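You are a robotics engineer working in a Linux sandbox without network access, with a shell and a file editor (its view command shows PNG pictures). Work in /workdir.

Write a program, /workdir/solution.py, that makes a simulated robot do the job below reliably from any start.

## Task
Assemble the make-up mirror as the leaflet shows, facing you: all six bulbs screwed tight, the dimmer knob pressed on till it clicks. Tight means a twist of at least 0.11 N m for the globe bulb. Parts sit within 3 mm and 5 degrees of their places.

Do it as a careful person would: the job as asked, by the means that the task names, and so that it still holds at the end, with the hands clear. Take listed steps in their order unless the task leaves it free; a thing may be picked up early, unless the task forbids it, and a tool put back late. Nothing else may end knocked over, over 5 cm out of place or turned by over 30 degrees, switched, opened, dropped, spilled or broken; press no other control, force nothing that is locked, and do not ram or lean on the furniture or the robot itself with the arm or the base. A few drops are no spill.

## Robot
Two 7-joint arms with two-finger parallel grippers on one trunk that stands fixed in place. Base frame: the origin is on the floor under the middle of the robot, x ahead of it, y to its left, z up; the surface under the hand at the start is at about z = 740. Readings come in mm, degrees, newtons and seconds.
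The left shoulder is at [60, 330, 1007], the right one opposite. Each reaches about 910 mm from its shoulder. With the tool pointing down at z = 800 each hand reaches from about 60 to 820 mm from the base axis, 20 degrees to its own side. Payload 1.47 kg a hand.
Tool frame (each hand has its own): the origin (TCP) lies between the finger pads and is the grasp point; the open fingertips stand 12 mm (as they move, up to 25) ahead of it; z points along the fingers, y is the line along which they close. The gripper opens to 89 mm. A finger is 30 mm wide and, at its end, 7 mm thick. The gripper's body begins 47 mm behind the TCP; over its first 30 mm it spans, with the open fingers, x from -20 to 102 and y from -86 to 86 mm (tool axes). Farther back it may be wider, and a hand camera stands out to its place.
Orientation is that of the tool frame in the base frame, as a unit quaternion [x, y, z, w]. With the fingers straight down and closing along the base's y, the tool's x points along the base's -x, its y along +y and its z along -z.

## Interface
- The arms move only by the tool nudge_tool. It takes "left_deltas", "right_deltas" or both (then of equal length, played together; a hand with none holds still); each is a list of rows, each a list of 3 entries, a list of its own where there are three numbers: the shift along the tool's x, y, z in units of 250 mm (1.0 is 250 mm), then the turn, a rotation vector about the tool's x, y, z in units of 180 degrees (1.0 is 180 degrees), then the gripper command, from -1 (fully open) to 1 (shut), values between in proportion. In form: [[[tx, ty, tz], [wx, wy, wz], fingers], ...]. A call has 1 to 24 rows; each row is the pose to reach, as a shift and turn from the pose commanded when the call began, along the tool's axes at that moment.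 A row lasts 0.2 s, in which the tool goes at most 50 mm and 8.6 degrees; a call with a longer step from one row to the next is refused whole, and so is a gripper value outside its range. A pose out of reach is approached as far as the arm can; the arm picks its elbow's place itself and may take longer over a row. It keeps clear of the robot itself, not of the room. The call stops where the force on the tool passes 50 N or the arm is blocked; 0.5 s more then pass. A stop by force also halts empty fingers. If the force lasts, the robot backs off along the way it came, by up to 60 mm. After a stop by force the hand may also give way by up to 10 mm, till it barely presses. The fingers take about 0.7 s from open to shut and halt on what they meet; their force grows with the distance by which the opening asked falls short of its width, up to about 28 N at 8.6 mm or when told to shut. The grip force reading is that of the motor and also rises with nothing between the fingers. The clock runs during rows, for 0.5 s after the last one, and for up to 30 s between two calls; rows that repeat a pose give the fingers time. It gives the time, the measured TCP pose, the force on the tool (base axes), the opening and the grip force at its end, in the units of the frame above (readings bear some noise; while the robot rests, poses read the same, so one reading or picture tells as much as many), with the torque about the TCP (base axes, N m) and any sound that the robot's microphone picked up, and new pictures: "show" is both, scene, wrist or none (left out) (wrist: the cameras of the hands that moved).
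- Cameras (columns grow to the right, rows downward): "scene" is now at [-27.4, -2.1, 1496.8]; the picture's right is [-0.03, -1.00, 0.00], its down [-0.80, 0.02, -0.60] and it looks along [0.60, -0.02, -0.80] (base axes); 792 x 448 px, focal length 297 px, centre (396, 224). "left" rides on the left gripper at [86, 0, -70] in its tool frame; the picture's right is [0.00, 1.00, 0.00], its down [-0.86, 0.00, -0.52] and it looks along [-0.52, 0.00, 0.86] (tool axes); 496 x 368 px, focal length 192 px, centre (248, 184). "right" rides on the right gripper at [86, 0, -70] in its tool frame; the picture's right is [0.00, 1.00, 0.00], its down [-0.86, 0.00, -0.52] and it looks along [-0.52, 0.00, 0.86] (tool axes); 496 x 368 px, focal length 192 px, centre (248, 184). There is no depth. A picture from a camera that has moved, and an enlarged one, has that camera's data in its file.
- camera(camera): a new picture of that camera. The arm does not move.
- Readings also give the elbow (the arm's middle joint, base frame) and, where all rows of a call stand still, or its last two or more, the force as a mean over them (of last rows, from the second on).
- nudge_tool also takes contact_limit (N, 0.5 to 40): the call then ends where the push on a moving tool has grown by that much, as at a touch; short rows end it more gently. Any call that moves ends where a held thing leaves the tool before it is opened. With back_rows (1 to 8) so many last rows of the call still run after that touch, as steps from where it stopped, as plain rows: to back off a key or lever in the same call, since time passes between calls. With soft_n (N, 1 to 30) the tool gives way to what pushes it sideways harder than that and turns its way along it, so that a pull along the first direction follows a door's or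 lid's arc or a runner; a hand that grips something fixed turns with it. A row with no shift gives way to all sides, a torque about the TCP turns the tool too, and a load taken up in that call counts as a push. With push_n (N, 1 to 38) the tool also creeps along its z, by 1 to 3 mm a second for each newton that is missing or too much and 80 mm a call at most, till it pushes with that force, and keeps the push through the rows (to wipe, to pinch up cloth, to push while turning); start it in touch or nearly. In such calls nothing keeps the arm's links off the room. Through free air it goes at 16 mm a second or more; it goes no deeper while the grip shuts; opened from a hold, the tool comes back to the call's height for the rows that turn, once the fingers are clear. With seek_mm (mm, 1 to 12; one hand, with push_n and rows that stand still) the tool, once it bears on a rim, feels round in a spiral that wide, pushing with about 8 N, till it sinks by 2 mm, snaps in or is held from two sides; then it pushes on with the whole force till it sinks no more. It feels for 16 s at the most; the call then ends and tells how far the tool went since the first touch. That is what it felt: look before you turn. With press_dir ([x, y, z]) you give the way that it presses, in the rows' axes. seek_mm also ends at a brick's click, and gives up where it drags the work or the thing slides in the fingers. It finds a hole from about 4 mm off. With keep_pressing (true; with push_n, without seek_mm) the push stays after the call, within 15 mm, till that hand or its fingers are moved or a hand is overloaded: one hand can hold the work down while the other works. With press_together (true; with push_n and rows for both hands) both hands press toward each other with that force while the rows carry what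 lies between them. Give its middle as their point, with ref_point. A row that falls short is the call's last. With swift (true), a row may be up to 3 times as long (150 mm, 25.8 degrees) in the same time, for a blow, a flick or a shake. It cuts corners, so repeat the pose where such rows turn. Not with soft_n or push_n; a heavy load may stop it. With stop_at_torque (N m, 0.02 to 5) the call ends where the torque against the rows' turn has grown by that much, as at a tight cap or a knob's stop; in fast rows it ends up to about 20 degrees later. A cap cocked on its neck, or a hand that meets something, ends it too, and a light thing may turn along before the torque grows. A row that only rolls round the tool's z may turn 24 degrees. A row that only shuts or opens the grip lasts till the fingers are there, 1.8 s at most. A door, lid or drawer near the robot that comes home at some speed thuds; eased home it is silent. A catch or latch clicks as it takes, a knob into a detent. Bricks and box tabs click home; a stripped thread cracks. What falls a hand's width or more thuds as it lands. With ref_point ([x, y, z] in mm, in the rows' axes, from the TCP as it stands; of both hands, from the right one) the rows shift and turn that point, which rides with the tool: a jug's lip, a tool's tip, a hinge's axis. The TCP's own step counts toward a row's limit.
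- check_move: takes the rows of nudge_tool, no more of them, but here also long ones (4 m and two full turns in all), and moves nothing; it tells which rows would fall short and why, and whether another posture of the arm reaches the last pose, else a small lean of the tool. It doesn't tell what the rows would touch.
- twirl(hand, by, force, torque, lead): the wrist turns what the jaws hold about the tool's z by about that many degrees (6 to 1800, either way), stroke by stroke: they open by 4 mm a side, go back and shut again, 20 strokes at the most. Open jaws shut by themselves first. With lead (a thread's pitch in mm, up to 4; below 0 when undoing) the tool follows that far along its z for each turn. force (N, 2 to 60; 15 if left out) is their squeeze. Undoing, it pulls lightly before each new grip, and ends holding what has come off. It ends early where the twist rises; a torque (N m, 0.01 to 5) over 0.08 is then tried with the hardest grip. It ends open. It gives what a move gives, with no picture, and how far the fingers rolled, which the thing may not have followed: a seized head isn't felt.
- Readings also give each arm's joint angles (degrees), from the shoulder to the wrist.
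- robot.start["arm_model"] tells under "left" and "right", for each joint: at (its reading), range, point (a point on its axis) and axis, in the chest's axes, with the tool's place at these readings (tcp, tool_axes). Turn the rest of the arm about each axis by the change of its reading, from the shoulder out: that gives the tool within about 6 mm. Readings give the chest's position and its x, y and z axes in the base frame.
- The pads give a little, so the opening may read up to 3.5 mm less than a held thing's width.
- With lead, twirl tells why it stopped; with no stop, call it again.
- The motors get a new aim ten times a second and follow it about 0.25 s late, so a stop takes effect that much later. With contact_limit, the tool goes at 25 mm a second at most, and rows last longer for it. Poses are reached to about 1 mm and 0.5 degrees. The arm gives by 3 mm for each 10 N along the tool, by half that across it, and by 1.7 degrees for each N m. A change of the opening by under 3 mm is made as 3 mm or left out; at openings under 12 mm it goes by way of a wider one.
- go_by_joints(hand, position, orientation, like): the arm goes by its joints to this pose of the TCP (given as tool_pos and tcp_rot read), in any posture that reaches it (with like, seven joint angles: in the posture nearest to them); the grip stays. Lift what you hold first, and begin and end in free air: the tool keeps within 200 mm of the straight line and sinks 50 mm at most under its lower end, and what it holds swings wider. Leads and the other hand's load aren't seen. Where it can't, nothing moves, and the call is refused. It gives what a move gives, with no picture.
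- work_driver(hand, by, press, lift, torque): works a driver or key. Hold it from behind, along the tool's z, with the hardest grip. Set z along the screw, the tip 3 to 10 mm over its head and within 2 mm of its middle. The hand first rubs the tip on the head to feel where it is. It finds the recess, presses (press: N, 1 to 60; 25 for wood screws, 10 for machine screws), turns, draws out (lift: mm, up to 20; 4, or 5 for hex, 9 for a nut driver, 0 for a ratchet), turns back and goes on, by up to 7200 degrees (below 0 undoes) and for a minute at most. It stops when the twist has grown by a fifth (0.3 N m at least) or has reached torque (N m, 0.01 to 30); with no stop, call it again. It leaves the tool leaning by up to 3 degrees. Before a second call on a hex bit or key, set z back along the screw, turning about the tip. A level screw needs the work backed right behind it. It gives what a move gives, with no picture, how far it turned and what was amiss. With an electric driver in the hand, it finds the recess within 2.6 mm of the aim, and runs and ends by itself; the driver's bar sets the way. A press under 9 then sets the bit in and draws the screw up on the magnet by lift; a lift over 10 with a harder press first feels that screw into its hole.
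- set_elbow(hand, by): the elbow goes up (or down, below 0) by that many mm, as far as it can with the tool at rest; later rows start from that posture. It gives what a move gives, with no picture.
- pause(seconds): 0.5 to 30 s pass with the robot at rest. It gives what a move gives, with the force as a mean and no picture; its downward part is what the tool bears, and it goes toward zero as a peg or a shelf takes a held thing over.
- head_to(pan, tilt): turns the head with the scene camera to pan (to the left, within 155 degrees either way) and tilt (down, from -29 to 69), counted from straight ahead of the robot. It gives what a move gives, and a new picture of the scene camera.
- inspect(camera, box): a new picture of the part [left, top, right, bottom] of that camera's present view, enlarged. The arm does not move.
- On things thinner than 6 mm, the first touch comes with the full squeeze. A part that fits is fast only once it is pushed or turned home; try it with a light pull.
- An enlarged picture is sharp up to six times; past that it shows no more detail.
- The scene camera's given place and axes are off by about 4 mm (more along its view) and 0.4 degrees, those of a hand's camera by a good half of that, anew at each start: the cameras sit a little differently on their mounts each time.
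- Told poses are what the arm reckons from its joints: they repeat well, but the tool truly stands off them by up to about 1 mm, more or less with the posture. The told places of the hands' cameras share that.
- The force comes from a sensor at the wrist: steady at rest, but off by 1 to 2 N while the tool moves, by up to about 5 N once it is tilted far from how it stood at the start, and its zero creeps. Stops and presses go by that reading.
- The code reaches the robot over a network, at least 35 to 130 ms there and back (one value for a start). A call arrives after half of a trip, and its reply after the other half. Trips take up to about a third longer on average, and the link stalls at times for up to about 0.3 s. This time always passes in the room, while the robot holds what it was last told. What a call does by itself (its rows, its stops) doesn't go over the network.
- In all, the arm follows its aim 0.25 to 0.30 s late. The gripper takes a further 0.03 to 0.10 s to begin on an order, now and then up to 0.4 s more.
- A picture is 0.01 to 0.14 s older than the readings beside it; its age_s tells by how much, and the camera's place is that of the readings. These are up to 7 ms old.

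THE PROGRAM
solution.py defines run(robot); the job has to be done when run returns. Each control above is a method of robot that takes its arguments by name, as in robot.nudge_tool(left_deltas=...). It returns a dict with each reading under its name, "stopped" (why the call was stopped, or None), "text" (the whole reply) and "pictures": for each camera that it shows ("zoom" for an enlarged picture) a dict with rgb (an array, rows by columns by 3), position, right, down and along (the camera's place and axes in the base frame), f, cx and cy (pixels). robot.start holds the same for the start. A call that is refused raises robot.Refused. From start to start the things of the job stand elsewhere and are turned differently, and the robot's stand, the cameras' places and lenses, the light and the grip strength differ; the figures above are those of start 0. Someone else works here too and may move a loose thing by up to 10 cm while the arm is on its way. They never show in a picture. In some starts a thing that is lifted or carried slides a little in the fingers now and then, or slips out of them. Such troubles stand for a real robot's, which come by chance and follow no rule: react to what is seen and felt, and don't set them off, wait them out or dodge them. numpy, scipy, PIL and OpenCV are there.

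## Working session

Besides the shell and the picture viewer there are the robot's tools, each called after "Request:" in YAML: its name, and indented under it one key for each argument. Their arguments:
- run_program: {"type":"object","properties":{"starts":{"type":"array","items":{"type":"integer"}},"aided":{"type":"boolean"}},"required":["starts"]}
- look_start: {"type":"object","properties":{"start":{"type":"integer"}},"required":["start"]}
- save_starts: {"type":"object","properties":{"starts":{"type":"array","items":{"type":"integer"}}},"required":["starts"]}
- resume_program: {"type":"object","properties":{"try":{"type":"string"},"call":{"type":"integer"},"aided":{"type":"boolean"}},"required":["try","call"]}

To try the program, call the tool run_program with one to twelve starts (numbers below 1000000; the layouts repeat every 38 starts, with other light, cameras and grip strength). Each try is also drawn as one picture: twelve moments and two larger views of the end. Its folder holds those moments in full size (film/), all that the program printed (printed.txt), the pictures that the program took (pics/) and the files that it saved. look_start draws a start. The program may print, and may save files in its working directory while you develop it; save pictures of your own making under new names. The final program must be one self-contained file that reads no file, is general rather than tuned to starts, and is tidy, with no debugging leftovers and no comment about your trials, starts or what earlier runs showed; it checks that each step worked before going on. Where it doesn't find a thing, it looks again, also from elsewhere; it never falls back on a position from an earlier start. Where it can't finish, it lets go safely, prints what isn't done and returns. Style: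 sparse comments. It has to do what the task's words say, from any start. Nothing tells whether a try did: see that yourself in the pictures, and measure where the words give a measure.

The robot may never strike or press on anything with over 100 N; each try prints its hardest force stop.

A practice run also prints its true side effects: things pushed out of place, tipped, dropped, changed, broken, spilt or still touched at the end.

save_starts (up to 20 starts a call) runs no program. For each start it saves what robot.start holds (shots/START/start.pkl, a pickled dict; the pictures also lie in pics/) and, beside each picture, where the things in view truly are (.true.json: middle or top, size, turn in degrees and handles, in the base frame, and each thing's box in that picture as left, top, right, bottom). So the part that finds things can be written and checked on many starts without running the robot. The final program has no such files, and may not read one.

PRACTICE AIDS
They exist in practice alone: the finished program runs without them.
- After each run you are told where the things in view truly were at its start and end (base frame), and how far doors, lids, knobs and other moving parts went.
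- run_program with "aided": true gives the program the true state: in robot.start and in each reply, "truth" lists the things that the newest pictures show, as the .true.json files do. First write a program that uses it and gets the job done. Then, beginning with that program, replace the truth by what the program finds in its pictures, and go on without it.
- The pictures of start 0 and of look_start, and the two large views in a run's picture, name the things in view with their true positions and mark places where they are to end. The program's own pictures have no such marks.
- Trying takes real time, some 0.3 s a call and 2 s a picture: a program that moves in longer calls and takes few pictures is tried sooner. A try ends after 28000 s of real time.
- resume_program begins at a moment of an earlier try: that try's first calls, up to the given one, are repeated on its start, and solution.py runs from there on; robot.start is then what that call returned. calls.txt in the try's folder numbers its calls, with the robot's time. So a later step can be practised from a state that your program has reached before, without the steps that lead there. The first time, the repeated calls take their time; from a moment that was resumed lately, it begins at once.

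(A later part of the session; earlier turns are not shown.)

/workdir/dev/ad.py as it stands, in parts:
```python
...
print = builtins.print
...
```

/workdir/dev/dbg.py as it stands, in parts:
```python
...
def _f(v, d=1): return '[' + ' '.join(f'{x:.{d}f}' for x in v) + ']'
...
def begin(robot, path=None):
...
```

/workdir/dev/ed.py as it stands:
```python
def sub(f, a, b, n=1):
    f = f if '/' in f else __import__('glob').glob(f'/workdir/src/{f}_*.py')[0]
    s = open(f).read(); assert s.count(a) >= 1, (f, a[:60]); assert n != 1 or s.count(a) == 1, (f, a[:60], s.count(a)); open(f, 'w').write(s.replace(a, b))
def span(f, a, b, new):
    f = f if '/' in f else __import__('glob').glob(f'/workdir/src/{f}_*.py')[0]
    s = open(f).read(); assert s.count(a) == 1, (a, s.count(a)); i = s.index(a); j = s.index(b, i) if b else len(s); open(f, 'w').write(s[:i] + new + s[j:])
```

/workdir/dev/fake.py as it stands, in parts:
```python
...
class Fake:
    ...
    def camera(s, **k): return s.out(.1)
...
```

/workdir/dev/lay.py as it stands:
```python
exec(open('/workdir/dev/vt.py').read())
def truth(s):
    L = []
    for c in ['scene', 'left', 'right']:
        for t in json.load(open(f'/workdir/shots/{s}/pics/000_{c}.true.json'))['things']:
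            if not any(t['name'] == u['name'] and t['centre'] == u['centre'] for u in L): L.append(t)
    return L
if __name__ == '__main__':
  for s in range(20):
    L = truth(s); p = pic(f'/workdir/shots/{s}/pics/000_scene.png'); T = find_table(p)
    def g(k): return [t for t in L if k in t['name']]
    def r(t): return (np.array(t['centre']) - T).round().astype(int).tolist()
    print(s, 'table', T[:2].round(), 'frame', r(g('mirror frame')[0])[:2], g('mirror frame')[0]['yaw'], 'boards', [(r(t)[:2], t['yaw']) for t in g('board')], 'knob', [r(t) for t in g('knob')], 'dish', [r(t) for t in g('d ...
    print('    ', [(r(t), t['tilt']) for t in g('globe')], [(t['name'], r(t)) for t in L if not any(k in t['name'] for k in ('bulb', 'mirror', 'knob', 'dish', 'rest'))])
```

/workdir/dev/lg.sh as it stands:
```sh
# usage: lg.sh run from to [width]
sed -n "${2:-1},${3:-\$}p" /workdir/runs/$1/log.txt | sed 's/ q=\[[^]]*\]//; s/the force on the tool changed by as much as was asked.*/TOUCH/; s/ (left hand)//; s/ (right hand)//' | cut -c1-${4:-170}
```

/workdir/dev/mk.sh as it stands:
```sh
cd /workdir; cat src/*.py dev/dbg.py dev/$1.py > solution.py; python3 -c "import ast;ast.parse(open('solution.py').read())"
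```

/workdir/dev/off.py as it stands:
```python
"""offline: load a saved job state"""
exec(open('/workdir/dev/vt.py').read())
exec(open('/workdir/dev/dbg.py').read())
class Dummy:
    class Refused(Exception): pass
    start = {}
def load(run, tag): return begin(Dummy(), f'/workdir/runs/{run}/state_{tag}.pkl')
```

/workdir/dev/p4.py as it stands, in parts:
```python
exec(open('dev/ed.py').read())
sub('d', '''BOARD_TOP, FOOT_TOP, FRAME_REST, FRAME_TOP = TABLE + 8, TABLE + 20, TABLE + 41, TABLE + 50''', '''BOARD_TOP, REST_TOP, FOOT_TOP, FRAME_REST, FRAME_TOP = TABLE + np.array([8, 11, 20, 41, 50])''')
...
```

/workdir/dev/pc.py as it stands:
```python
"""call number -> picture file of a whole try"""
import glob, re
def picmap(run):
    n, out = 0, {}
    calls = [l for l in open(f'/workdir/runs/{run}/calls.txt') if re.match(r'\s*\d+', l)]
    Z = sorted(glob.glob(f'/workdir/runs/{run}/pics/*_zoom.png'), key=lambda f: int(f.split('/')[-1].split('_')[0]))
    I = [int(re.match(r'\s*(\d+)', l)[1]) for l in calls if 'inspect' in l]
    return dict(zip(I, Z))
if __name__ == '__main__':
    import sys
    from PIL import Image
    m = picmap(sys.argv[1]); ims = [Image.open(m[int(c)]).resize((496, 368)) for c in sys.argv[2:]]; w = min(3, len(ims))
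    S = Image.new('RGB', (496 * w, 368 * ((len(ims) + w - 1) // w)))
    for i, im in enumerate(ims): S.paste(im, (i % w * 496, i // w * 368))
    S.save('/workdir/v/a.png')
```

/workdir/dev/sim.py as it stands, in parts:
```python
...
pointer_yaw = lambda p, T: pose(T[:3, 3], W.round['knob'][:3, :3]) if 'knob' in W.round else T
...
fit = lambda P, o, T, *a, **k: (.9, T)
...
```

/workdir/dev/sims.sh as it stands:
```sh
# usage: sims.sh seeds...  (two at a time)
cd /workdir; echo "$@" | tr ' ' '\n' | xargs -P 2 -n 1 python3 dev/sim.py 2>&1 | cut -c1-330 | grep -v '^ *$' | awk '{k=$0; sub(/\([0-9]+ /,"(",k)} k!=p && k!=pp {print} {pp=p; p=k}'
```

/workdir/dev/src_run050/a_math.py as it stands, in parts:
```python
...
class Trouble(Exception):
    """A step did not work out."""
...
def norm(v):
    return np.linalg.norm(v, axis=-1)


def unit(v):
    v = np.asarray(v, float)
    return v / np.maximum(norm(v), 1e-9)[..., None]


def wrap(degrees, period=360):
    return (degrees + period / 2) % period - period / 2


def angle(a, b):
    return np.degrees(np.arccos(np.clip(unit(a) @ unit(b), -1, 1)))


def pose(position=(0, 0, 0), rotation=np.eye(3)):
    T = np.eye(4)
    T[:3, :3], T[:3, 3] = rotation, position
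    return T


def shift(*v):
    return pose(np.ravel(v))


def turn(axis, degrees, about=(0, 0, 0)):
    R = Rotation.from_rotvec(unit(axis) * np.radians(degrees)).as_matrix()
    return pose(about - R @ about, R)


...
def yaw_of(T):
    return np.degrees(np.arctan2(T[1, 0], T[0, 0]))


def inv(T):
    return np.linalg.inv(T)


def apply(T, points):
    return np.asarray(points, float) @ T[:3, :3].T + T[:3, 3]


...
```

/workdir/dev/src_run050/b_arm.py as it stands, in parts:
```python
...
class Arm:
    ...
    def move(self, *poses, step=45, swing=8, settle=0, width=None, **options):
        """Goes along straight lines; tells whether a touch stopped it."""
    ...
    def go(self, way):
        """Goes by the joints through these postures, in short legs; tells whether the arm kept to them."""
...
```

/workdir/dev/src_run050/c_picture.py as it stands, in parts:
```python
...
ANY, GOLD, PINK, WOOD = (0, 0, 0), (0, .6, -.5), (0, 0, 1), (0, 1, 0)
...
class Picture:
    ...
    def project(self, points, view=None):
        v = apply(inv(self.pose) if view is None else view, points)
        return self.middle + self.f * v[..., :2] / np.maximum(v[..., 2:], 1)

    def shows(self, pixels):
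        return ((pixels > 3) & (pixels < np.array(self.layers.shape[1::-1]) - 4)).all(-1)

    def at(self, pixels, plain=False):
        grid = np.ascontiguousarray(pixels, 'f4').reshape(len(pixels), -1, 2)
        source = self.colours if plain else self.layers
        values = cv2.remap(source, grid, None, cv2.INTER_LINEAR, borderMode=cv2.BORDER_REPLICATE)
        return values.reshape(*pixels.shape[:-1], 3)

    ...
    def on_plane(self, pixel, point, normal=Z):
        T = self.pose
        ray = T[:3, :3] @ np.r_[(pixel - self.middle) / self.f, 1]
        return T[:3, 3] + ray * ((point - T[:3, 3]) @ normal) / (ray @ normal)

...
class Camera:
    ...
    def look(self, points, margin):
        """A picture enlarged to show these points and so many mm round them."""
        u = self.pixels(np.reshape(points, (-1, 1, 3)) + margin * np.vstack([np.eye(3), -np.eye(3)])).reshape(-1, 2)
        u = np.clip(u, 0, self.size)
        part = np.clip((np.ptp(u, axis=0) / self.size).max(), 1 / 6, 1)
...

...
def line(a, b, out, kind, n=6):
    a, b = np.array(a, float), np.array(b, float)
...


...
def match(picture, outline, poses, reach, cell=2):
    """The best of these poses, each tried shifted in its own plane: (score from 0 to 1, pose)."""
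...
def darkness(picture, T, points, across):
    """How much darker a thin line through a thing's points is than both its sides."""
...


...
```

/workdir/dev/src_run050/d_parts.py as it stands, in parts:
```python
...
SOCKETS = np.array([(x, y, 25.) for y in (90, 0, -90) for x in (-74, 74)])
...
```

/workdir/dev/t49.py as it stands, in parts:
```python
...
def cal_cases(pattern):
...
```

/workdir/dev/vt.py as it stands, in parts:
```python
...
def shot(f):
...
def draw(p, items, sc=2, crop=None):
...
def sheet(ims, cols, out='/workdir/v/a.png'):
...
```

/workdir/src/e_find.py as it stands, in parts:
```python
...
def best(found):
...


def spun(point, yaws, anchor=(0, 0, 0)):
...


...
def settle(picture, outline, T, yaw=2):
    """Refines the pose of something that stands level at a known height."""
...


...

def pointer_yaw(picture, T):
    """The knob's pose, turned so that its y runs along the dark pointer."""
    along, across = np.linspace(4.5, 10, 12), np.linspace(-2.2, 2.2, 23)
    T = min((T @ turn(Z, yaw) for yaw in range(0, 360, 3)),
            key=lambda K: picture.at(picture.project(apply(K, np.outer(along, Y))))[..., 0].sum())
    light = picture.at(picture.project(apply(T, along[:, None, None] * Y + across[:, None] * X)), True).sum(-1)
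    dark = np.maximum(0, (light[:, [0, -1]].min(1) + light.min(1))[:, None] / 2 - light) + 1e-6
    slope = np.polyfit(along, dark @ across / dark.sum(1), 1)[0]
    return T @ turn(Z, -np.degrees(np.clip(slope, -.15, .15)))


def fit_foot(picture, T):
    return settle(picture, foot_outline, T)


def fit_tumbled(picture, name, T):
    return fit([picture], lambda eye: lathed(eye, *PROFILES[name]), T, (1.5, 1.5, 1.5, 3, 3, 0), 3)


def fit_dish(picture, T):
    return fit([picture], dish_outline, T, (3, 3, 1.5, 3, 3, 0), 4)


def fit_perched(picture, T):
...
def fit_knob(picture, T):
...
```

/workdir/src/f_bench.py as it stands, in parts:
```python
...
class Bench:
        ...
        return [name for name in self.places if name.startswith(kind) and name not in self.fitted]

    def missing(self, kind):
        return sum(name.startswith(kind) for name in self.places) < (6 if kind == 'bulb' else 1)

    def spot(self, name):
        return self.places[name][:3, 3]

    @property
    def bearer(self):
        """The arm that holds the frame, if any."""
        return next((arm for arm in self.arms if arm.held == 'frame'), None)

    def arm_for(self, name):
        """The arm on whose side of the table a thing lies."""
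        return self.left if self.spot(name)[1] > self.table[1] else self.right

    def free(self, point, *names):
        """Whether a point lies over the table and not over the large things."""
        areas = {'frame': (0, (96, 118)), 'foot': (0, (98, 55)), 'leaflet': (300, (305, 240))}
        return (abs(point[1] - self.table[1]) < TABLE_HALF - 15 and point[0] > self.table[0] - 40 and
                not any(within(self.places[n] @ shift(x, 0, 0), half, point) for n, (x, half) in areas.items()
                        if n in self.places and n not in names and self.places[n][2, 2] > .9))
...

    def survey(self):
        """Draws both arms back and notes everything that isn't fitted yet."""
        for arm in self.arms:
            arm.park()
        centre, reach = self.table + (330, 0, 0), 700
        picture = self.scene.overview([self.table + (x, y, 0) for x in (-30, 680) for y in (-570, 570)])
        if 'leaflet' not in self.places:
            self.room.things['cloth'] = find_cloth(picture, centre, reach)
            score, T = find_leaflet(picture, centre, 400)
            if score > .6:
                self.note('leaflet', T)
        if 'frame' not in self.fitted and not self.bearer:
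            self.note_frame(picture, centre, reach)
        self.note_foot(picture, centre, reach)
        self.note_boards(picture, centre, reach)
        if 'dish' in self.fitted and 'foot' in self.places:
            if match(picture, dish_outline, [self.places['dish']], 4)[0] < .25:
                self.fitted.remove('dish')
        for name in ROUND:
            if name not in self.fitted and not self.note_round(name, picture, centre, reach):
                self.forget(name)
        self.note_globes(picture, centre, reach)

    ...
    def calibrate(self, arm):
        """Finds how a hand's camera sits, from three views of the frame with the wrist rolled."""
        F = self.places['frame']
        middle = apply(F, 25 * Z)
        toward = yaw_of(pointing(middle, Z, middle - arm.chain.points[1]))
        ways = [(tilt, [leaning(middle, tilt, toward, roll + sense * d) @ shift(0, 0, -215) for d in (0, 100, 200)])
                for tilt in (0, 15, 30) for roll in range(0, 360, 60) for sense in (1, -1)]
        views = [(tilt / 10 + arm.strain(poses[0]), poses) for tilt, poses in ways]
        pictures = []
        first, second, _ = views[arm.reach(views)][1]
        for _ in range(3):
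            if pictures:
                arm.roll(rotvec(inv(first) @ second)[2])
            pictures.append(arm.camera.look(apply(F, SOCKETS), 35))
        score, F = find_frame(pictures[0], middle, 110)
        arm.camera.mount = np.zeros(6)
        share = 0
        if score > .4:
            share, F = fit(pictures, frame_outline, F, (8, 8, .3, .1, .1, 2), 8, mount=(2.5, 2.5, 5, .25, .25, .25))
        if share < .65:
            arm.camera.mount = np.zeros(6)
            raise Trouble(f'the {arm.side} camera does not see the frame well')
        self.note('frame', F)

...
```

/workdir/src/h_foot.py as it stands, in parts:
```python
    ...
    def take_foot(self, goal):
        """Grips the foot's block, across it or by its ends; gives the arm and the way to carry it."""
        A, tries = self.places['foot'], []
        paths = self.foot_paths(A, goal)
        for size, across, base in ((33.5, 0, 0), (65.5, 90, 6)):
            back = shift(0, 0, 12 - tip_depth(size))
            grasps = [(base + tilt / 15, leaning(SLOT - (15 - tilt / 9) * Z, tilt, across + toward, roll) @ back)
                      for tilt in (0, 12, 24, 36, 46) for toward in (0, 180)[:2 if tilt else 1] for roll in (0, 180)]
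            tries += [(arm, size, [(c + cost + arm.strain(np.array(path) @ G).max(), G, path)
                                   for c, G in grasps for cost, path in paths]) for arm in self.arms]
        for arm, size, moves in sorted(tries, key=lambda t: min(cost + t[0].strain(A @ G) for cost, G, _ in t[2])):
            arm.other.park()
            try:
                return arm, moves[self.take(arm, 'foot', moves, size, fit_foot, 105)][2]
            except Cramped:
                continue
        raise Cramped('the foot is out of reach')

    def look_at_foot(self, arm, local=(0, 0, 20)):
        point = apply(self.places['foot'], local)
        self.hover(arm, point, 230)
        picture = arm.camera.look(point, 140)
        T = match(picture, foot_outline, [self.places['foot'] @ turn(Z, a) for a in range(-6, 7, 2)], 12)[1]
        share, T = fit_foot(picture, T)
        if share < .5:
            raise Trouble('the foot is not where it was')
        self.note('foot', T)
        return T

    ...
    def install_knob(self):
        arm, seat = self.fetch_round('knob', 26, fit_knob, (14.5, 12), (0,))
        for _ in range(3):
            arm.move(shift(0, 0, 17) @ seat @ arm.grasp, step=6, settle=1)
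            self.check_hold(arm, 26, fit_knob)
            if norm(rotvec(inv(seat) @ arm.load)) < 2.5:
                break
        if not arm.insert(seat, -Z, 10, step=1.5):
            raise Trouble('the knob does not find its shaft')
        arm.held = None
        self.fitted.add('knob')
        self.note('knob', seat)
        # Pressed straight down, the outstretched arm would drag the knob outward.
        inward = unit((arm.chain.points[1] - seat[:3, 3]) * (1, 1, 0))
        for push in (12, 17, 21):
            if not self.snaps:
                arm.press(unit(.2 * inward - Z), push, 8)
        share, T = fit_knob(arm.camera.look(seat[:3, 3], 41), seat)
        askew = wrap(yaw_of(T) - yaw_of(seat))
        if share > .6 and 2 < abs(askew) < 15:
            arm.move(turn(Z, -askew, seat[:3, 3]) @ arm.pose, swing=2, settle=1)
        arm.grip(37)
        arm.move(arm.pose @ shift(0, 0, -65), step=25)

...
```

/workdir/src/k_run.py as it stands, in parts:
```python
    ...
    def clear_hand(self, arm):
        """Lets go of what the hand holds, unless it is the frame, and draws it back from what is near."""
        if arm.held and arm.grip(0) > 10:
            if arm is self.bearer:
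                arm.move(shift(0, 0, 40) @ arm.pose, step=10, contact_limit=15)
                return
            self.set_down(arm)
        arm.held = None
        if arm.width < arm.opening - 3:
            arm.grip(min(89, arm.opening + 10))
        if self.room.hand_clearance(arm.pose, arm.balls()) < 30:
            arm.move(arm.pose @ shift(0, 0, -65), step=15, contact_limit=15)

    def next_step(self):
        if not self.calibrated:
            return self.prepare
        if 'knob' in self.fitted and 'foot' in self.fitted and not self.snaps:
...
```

```bash
cd /workdir && cat > dev/t50.py <<'EOF'
exec(open('/workdir/dev/ad.py').read())
def knob_cases(pattern):
    for f in sorted(glob.glob(f'/workdir/runs/{pattern}/log.txt')):
        run = f.split('/')[-2]; L = open(f).read().split('\n'); j = None; side = None
        S = sorted(glob.glob(f'/workdir/runs/{run}/state_c*.pkl'), key=lambda s: int(s.split('_c')[-1][:-4]))
        for i, l in enumerate(L):
            if l.startswith(('>> check_hold', '>> see_round')): side, on = l.split()[2], i
            m = re.match(r'\s+knob at \[(.*?)\] err \[(.*?)\] yaw (\S+)/(\S+) tilt (\S+)/(\S+) \(#(\d+)', l)
            if not m or not side or not (L[i - 1].startswith('   grasp') or L[i - 1].startswith('   upright True')) or float(m[6]) > 5: continue
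            if j is None: j = begin(Dummy(), S[0]); pm = picmap(run)
            c = int(m[7])
            if c not in pm: continue
            P = Picture(s := shot(pm[c]), getattr(j, side).camera); P.rgb = s['rgb']
            yield run, c, P, shift(np.array(m[1].split(), float) + 9 * Z), float(m[4]), L[i - 1].startswith('   grasp')
def fine(picture, T):
    along, across = np.linspace(4.5, 10, 12), np.linspace(-2.2, 2.2, 23)
    light = picture.at(picture.project(apply(T, along[:, None, None] * Y + across[:, None] * X)), True).sum(-1)
    dark = np.maximum(0, (light[:, [0, -1]].min(1) + light.min(1))[:, None] / 2 - light) + 1e-6
    slope = np.polyfit(along, dark @ across / dark.sum(1), 1)[0]
    return T @ turn(Z, -np.degrees(np.clip(slope, -.15, .15)))
def thin(picture, T, w=2.2):
    line_ = np.outer(np.linspace(4.5, 10, 12), Y)
    S = [(darkness(picture, K, line_, w * X), K) for K in (T @ turn(Z, yaw) for yaw in range(0, 360, 3))]
    d, K = best(S); second = max(s for s, Q in S if abs(wrap(yaw_of(Q) - yaw_of(K))) > 35)
    return d, second, K
if __name__ == '__main__':
    R = []
    for run, c, P, T, yaw, held in knob_cases('0[345][0136789]_*' if len(sys.argv) < 2 else sys.argv[1]):
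        sh, K = fit_knob(P, T)
        if sh < .45: continue
        d, s2, Q = thin(P, K)
        R.append((run, c, held, wrap(yaw_of(K) - yaw), wrap(yaw_of(Q) - yaw), wrap(yaw_of(fine(P, Q)) - yaw), d, s2))
    pickle.dump(R, open('/tmp/t50.pkl', 'wb'))
    A = np.array([r[3:] for r in R]); print(len(R))
    for k, n in enumerate(('old', 'thin', 'thin+fine')): print(n, np.percentile(np.abs(A[:, k]), [50, 90, 99, 100]).round(1))
    print('dark', np.percentile(A[:, 3], [0, 1, 10, 50]).round(2), 'second', np.percentile(A[:, 4], [50, 90, 99, 100]).round(2))
    for r in R:
        if max(abs(r[3]), abs(r[5])) > 3.5 or r[6] < 2 * r[7]: print(r[:3], np.round(r[3:], 2))
EOF
python3 dev/t50.py '04[1369]_*' 2>&1 | tail -20; python3 dev/t50.py '05[05]_*' 2>&1 | tail -20
```

```text
104
old [0.3 0.7 1.2 1.4]
thin [2.7 6.1 7.4 9. ]
thin+fine [0.3 0.7 1.1 1.2]
dark [0.31 0.32 0.52 1.05] second [0.01 0.02 0.07 0.08]
85
old [ 0.3  0.9 91.7 93.4]
thin [ 3.   5.1 12.3 35.1]
thin+fine [ 0.2  0.7  7.2 38.9]
dark [0.3  0.31 0.47 0.94] second [0.01 0.02 0.06 0.06]
('050_start498', 175, True) [-0.87 35.13 38.89  0.3   0.06]
('055_start596', 78, True) [84.41 -5.59  0.17  0.61  0.01]
('055_start596', 83, True) [87.41  3.41 -0.65  1.2   0.01]
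('055_start596', 85, True) [91.41  4.41 -0.14  1.27  0.02]
('055_start596', 87, True) [82.05  4.05  0.8   1.3   0.  ]
('055_start596', 89, True) [93.41  0.41  0.62  1.26  0.02]
```

```bash
cd /workdir && for s in 570 571 589 594; do echo == $s; cut -c1-210 runs/055_start$s/log.txt | sed 's/like=\[[^]]*\]//; s/ q=\[[^]]*\]//; s/ T=\[[^]]*\]//' | grep -v "bulb [0-9]* at.*yaw -26" | grep -B7 -A0 "^Setback" | cut -c1-170; done; grep -n "foot at" runs/055_start571/log.txt | head -4
```

```text
== 570
   grasp [5.3 0.4 20.1] axis [0.46 0.01 -0.89] tool [-0.46 -0.10 -0.88]
#102 t=147.2 nudg5 R  p=[579.5 -211.5 836.0] F=[0.4 0.1 -0.5] op=25.5 
>> check_hold right
   grasp [5.3 0.7 20.5] axis [0.46 0.01 -0.89]
    knob at [566.4 -213.9 811.8] err [0.4 1.1 -0.2] yaw 179.7/-179.0 tilt 0.3/1 (#103)
#104 t=149.5 go_b R  off=3 p=[603.7 -249.6 953.3] F=[-0.1 0.0 -0.2] op=0.0 heard: thud | stopped (right hand): the held thing left 
!! install_knob: stopped (right hand): the held thing left the tool; the commanded pose is now the measured one
Setback: stopped (right hand): the held thing left the tool; the commanded pose is now the measured one.
== 571
>> take right foot
#52 t=71.5 go_b R  off=1 p=[458.5 -303.3 1076.0] F=[-1.0 -0.7 -0.3] op=88.8 
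#53 t=72.8 go_b R  off=0 p=[591.5 -241.0 990.3] F=[-1.1 -1.9 -0.5] op=88.8 
#54 t=74.2 go_b R  off=0 p=[685.6 -178.2 855.6] F=[-1.8 -2.0 -1.0] op=88.8 
#55 t=76.5 nudg2 R  p=[686.5 -176.7 857.1] F=[-1.5 -1.4 -0.6] op=44.5 
!! take: the foot is not where it was
!! turn_foot: the foot is not where it was
Setback: the foot is not where it was.
--
#422 t=648.3 go_b R  off=4 p=[467.5 -272.6 899.6] F=[0.3 1.3 -0.1] op=49.1 
#423 t=649.5 go_b R  off=4 p=[585.3 -373.5 866.2] F=[-0.5 0.4 -0.4] op=49.1 
#424 t=650.5 nudg2 R  p=[586.3 -374.4 867.1] F=[-0.7 -0.3 -0.5] op=49.1 
#426 t=651.6 nudg2 R  p=[590.9 -374.9 828.6] F=[-0.3 0.6 0.0] op=49.1 
#427 t=653.4 nudg8 R contact_limit=5 p=[588.7 -375.2 811.9] F=[-0.3 0.2 -0.2] op=49.1 stopped in row 6 (right hand): the force on the tool changed by as much as
!! take: the fingers met something by the bulb
!! install_bulb: the fingers met something by the bulb
Setback: the fingers met something by the bulb.
== 589
#75 t=109.9 nudg9 R  p=[589.5 -181.8 847.5] F=[0.2 0.2 0.1] op=36.8 
#77 t=110.8 nudg1 R  p=[590.6 -182.3 809.7] F=[0.5 -0.1 0.2] op=36.8 
#78 t=113.0 nudg8 R contact_limit=5 p=[588.1 -181.8 776.8] F=[-0.6 0.1 1.9] op=37.2 
#79 t=114.2 nudg1 R  p=[588.2 -181.8 776.0] F=[0.1 0.2 0.1] op=0.0 
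#80 t=115.4 nudg1 R  p=[588.6 -181.7 776.3] F=[1.2 0.6 0.6] op=36.8 
!! take: the fingers missed the knob
!! install_knob: the fingers missed the knob
Setback: the fingers missed the knob.
== 594
#157 t=243.5 nudg4 R  p=[638.0 -317.7 812.7] F=[-0.6 0.1 -0.4] op=39.5 
#158 t=244.7 nudg10 R contact_limit=2.5 p=[637.9 -317.5 810.3] F=[-0.7 0.0 0.3] op=39.5 stopped in row 3 (right hand): the force on the tool changed by as much as
#159 t=246.1 nudg4 R push_n=5 p=[638.3 -317.3 810.2] F=[-2.4 0.4 5.7] op=39.5 
#160 t=262.9 nudg2 R push_n=5 seek_mm=4 p=[640.4 -321.6 809.8] F=[2.4 1.3 3.4] op=39.2 the right tool went since the first touch: [2.1, -4.2, -0.3]
#161 t=264.3 nudg4 R push_n=5 p=[639.8 -321.9 809.8] F=[-0.2 1.3 5.7] op=39.2 
!! stand_bulb: a bulb does not go into its holder
!! install_frame: a bulb does not go into its holder
Setback: a bulb does not go into its holder.
16:    foot at [654.7 -133.9 766.9] err [-8.3 6.1 -0.1] yaw -100.6/-100.0 tilt 0.0/0 (#19)
52:    foot at [663.6 -139.2 766.9] err [0.6 0.8 -0.1] yaw -100.0/-100.0 tilt 0.0/0 (#51)
78:    foot at [750.0 -176.4 766.9] err [1.0 0.6 -0.1] yaw -97.4/-98.0 tilt 0.0/0 (#67)
107:    foot at [588.1 -73.6 766.9] err [0.1 0.4 -0.1] yaw -90.2/-90.0 tilt 0.0/0 (#84)
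```

```bash
cd /workdir && cat > dev/t51.py <<'EOF'
__name__ = 'x'
exec(open('/workdir/dev/t50.py').read())
ims = []
for run, c, P, T, yaw, held in knob_cases('050_start498'):
    sh, K = fit_knob(P, T); d, s2, Q = thin(P, K)
    print(c, f'{sh:.2f}', yaw, f'{yaw_of(K):.0f} {yaw_of(Q):.0f}', (K - T)[:3, 3], f'tilt {angle(K[:3, 2], Z):.1f}')
    if c == 175: ims += [draw(P, [(chamfer_outline, K), (lambda e: line(4 * Y, 10 * Y, X, ANY), Q)], 1)]
sheet(ims, 1)
EOF
python3 dev/t51.py; grep -B12 "(#175)" runs/050_start498/log.txt | cut -c1-160 | tail -14
```

```text
74 0.84 -144.0 -144 -138 [-0.05 -0.04  0.23] tilt 0.2
101 1.00 -176.0 -176 -173 [-0.01 -0.03 -0.3 ] tilt 0.0
168 0.96 -122.0 -122 -125 [ 0.01  0.02 -0.27] tilt 0.2
175 0.86 -122.0 -123 -87 [ 0.06 -0.07 -0.04] tilt 0.8
182 0.88 -99.0 -98 -107 [ 0.13 -0.13  0.11] tilt 0.9
184 0.88 -92.0 -91 -100 [ 0.03 -0.03 -0.02] tilt 0.1
    knob at [439.9 494.3 748.6] err [-0.1 -0.7 -0.4] yaw -121.7/-122.0 tilt 0.1/0 (#168)
>> take left knob
!! take: the left arm finds no way there
>> take left knob
#169 t=220.0 nudg5 L  p=[430.8 516.0 837.0] F=[0.3 -0.1 -0.7] T=[-0.01 0.03 -0.03] op=36.7 q=[-60 4 28 137 17 43 -111] 
#171 t=221.0 nudg1 L  p=[432.5 508.5 800.2] F=[0.3 -0.4 -1.2] T=[0.01 0.03 -0.01] op=36.7 q=[-59 9 28 139 17 36 -110] 
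#172 t=223.3 nudg8 L contact_limit=5 p=[436.8 502.7 769.0] F=[0.7 -0.1 -0.7] T=[0.00 0.08 -0.04] op=36.7 q=[-57 14 27 139 15 30 -108] 
#173 t=224.3 nudg1 L  p=[436.8 502.7 769.1] F=[0.6 0.0 -0.5] T=[-0.02 0.08 -0.04] op=25.2 q=[-57 14 27 140 14 30 -108] 
   grasp [4.1 0.4 14.2] axis [0.24 -0.00 -0.97] tool [0.10 -0.21 -0.97]
#174 t=226.0 nudg5 L  p=[436.9 502.4 824.5] F=[0.5 0.1 -0.9] T=[-0.04 0.04 -0.04] op=25.2 q=[-58 5 28 138 18 40 -109] 
>> check_hold left
   grasp [3.6 0.5 14.2] axis [0.24 -0.01 -0.97]
    knob at [439.4 495.2 803.5] err [-0.6 -0.8 -0.5] yaw -112.3/-122.0 tilt 0.8/0 (#175)
```

View /workdir/v/a.png

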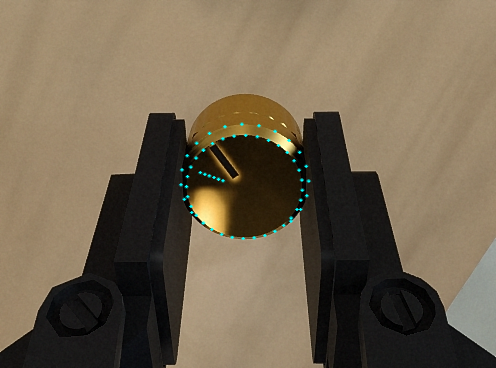

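```bash
cd /workdir && cat > dev/t51.py <<'EOF'
__name__ = 'x'
exec(open('/workdir/dev/t50.py').read())
C = []
for pat in ('04[1369]_*', '05[05]_*', '03[0146789]_*'):
    try:
        for run, c, P, T, yaw, held in knob_cases(pat):
            sh, K = fit_knob(P, T)
            if sh > .45: C.append((run, c, P, K, yaw))
    except Exception as e: print(pat, repr(e))
print(len(C))
for w in (1.1, 1.3, 1.5):
    A = []
    for run, c, P, K, yaw in C:
        d, s2, Q = thin(P, K, w); A.append((wrap(yaw_of(Q) - yaw), wrap(yaw_of(fine(P, Q)) - yaw), d, s2))
        if abs(A[-1][1]) > 2: print(w, run, c, np.round(A[-1], 2))
    A = np.array(A)
    print(w, np.percentile(np.abs(A[:, 0]), [50, 90, 99, 100]).round(1), np.percentile(np.abs(A[:, 1]), [50, 90, 99, 100]).round(1), np.percentile(A[:, 2], [0, 1, 10, 50]).round(2), np.percentile(A[:, 3], [50, 90, 99, 100]).round(2))
EOF
python3 dev/t51.py 2>&1 | tail -30
```

```text
266
1.1 050_start498 175 [2.13 9.34 0.99 0.04]
1.1 031_start5 64 [ 0.25 -2.09  0.34  0.04]
1.1 [0.3 0.9 3.1 3.6] [0.3 0.7 1.4 9.3] [0.29 0.34 0.53 1.03] [0.01 0.02 0.04 0.06]
1.3 050_start498 175 [2.13 9.34 0.67 0.06]
1.3 031_start5 64 [ 0.25 -2.09  0.31  0.05]
1.3 [0.3 1.4 3.2 3.6] [0.3 0.7 1.4 9.3] [0.31 0.33 0.52 1.08] [0.01 0.02 0.05 0.06]
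1.5 050_start498 175 [2.13 9.34 0.42 0.12]
1.5 031_start5 64 [-2.75 -2.69  0.34  0.04]
1.5 [0.8 3.4 4.3 5.4] [0.3 0.7 1.3 9.3] [0.29 0.33 0.51 1.08] [0.01 0.02 0.06 0.12]
```

```bash
cd /workdir && cat >> dev/t51.py <<'EOF'
def fine2(picture, T, w, n=1):
    along, across = np.linspace(4.5, 10, 12), np.linspace(-w, w, 23)
    for _ in range(n):
        light = picture.at(picture.project(apply(T, along[:, None, None] * Y + across[:, None] * X)), True).sum(-1)
        dark = np.maximum(0, (light[:, [0, -1]].min(1) + light.min(1))[:, None] / 2 - light) + 1e-6
        slope = np.polyfit(along, dark @ across / dark.sum(1), 1)[0]
        T = T @ turn(Z, -np.degrees(np.clip(slope, -.1, .1)))
    return T
Qs = [thin(P, K, 1.1)[2] for run, c, P, K, yaw in C]
for w in (1.3, 1.5, 1.7, 2.2):
    e = np.abs([wrap(yaw_of(fine2(P, Q, w)) - yaw) for (run, c, P, K, yaw), Q in zip(C, Qs)])
    print('fine', w, np.percentile(e, [50, 90, 99, 100]).round(1))
EOF
sed -i 's/for w in (1.1, 1.3, 1.5):/for w in ():/' dev/t51.py; python3 dev/t51.py 2>&1 | tail
```

```text
266
fine 1.3 [0.3 0.7 1.2 1.8]
fine 1.5 [0.3 0.7 1.3 1.9]
fine 1.7 [0.3 0.7 1.2 2.1]
fine 2.2 [0.3 0.7 1.4 7.9]
```

```bash
cd /workdir && cat > /tmp/e.py <<'EOF'
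exec(open('dev/ed.py').read())
span('e', '''def pointer_yaw(picture, T):''', '''def fit_tumbled''', '''def pointer_yaw(picture, T):
    """The knob's pose, turned so that its y runs along the dark pointer, if that shows."""
    along, across = np.linspace(4.5, 10, 12), np.linspace(-1.5, 1.5, 23)
    depth, K = best((darkness(picture, K, np.outer(along, Y), 1.1 * X), K) for K in T @ spun(0 * Z, range(0, 360, 3)))
    if depth < .13:
        return T
    light = picture.at(picture.project(apply(K, along[:, None, None] * Y + across[:, None] * X)), True).sum(-1)
    dark = np.maximum(0, (light[:, [0, -1]].min(1) + light.min(1))[:, None] / 2 - light) + 1e-6
    slope = np.polyfit(along, dark @ across / dark.sum(1), 1)[0]
    return K @ turn(Z, -np.degrees(np.clip(slope, -.1, .1)))


def fit_foot(picture, T):
    return settle(picture, foot_outline, T)


def follow_foot(picture, T):
    """Fits the foot where it may stand a little off."""
    guess = match(picture, foot_outline, [T @ turn(Z, a) for a in range(-6, 7, 2)], 12)[1]
    return best(fit_foot(picture, G) for G in (T, guess))


''')
sub('h', '''        picture = arm.camera.look(point, 140)
        T = match(picture, foot_outline, [self.places['foot'] @ turn(Z, a) for a in range(-6, 7, 2)], 12)[1]
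        share, T = fit_foot(picture, T)
''', '''        share, T = follow_foot(arm.camera.look(point, 140), self.places['foot'])
''')
sub('h', '''size, fit_foot, 105)''', '''size, follow_foot, 105)''')
sub('g', '''        F = self.places['frame']
        picture = self.scene.look(apply(F, SOCKETS), 35)
        fit([picture], frame_outline, F, (.3, .3, .3, .05, .05, .1), 12, mount=(4, 4, 8, .4, .4, .4))
''', '''        self.calibrate_scene()
''')
sub('f', '''    def survey(self):''', '''    def calibrate_scene(self):
        """Finds how the scene camera sits, from the frame as the hands' cameras have placed it."""
        F = self.places['frame']
        picture = self.scene.look(apply(F, SOCKETS), 45)
        seen = match(picture, frame_outline, [F @ turn(Z, a) for a in (-1, 0, 1)], 50)[1]
        a, b = apply(inv(picture.told), [seen[:3, 3], F[:3, 3]])
        self.scene.mount = np.r_[.3 * (b - a * b[2] / a[2]), .7 * np.degrees(np.cross(unit(a), unit(b)))]
        if fit([picture], frame_outline, F, (.3, .3, .3, .05, .05, .1), 6, mount=(4, 4, 8, .4, .4, .4))[0] < .6:
            raise Trouble('the scene camera does not see the frame well')

    def survey(self):''')
sub('k', '''            arm.move(arm.pose @ shift(0, 0, -65), step=15, contact_limit=15)
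''', '''            try:
                arm.move(arm.pose @ shift(0, 0, -65), step=15, contact_limit=15)
            except Trouble:
                arm.move(shift(40 * (Z + arm.inward)) @ arm.pose, step=15, contact_limit=15)
''')
sub('b', '''    @property
    def parked(self):''', '''    @property
    def inward(self):
        """The level direction from the hand toward the shoulder."""
        return unit((self.chain.points[1] - self.pose[:3, 3]) * (1, 1, 0))

    @property
    def parked(self):''')
sub('h', '''        inward = unit((arm.chain.points[1] - seat[:3, 3]) * (1, 1, 0))
''', '')
sub('h', '''unit(.2 * inward - Z)''', '''unit(.2 * arm.inward - Z)''')
EOF
python3 /tmp/e.py; awk 'length>120' src/*.py; sed -n 1,30p dev/vt.py | head -12; cat > dev/t52.py <<'EOF'
__name__ = 'x'
exec(open('/workdir/dev/t49.py').read())
for run, j, P, F in cal_cases('0[45][13569]_*'):
    old = j.scene.mount.copy(); j.scene.mount = np.zeros(6); j.places['frame'] = F; j.scene.look = lambda *a: P
    try: j.calibrate_scene()
    except Trouble as e: print(run, e)
    sh = fit([P], frame_outline, F, (.3, .3, .3, .05, .05, .1), 1)[0]
    new = j.scene.mount.copy(); pts = np.array([[700, 0, 760], [600, 400, 760], [600, -400, 760], [600, 0, 1030.]])
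    u = P.project(pts); j.scene.mount = old
    d = [norm(P.on_plane(q, p, Z if p[2] < 800 else X) - p) for q, p in zip(u, pts)]
    if sh < .88 or max(d) > .7: print(run, f'{sh:.2f}', _f(new, 2), _f(d))
exec(open('/workdir/dev/t50.py').read())
e = [abs(wrap(yaw_of(K) - yaw)) for pat in ('04[1369]_*', '05[05]_*') for run, c, P, T, yaw, held in knob_cases(pat) for sh, K in [fit_knob(P, T)] if sh > .45]
print(len(e), np.percentile(e, [50, 90, 99, 100]))
EOF
python3 dev/t52.py 2>&1 | tail -20; grep -n "frame_outline\|calibrate\|fit_foot\|def prepare" dev/sim.py | head
```

```text
"""offline vision test helpers"""
import os; os.environ['FAKE']='1'; os.environ['OMP_NUM_THREADS']='1'
import glob, json, re, time, pickle
from PIL import Image
exec(''.join(open(f).read() for f in sorted(glob.glob('/workdir/src/*.py'))))
np.set_printoptions(precision=2, suppress=True, linewidth=200)
class Cam:
    def __init__(s): s.mount = np.zeros(6)
def shot(f):
    p = json.load(open(f.replace('.png', '.json'))); p['rgb'] = np.array(Image.open(f).convert('RGB')); return p
def pic(f, cam=None):
    s = shot(f); p = Picture(s, cam or Cam()); p.rgb = s['rgb']; p.name = f; return p
043_start380 0.88 [-3.06 2.51 -5.15 0.14 -0.23 0.14] [0.2 0.2 0.4 0.1]
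046_start421 0.88 [-0.89 -0.95 -0.83 0.58 -0.21 -0.17] [0.2 0.4 0.2 0.2]
046_start429 0.88 [-0.66 -2.15 -6.10 0.44 -0.42 -0.39] [0.1 0.1 0.1 0.1]
046_start438 0.87 [1.11 -0.52 -4.38 0.33 0.18 0.18] [0.1 0.1 0.1 0.0]
055_start583 0.84 [-0.15 -1.89 6.38 0.88 0.09 -0.16] [14.2 12.8 14.3 11.8]
055_start592 0.93 [3.09 -3.07 -3.42 0.61 0.09 0.06] [11.3 11.9 10.0 9.9]
189 [0.25 0.7  1.1  1.34]
98:fit_foot = lambda p, T: (.9, W.foot)
```

```bash
cd /workdir && cat > dev/e28.py <<'EOF'
def run(robot):
    go(begin(robot), lambda j: 'dish' in j.fitted)
EOF
sh dev/mk.sh e28; (sh dev/sims.sh 1 > /tmp/sims.txt 2>&1 &)
```

```text
(no output)
```

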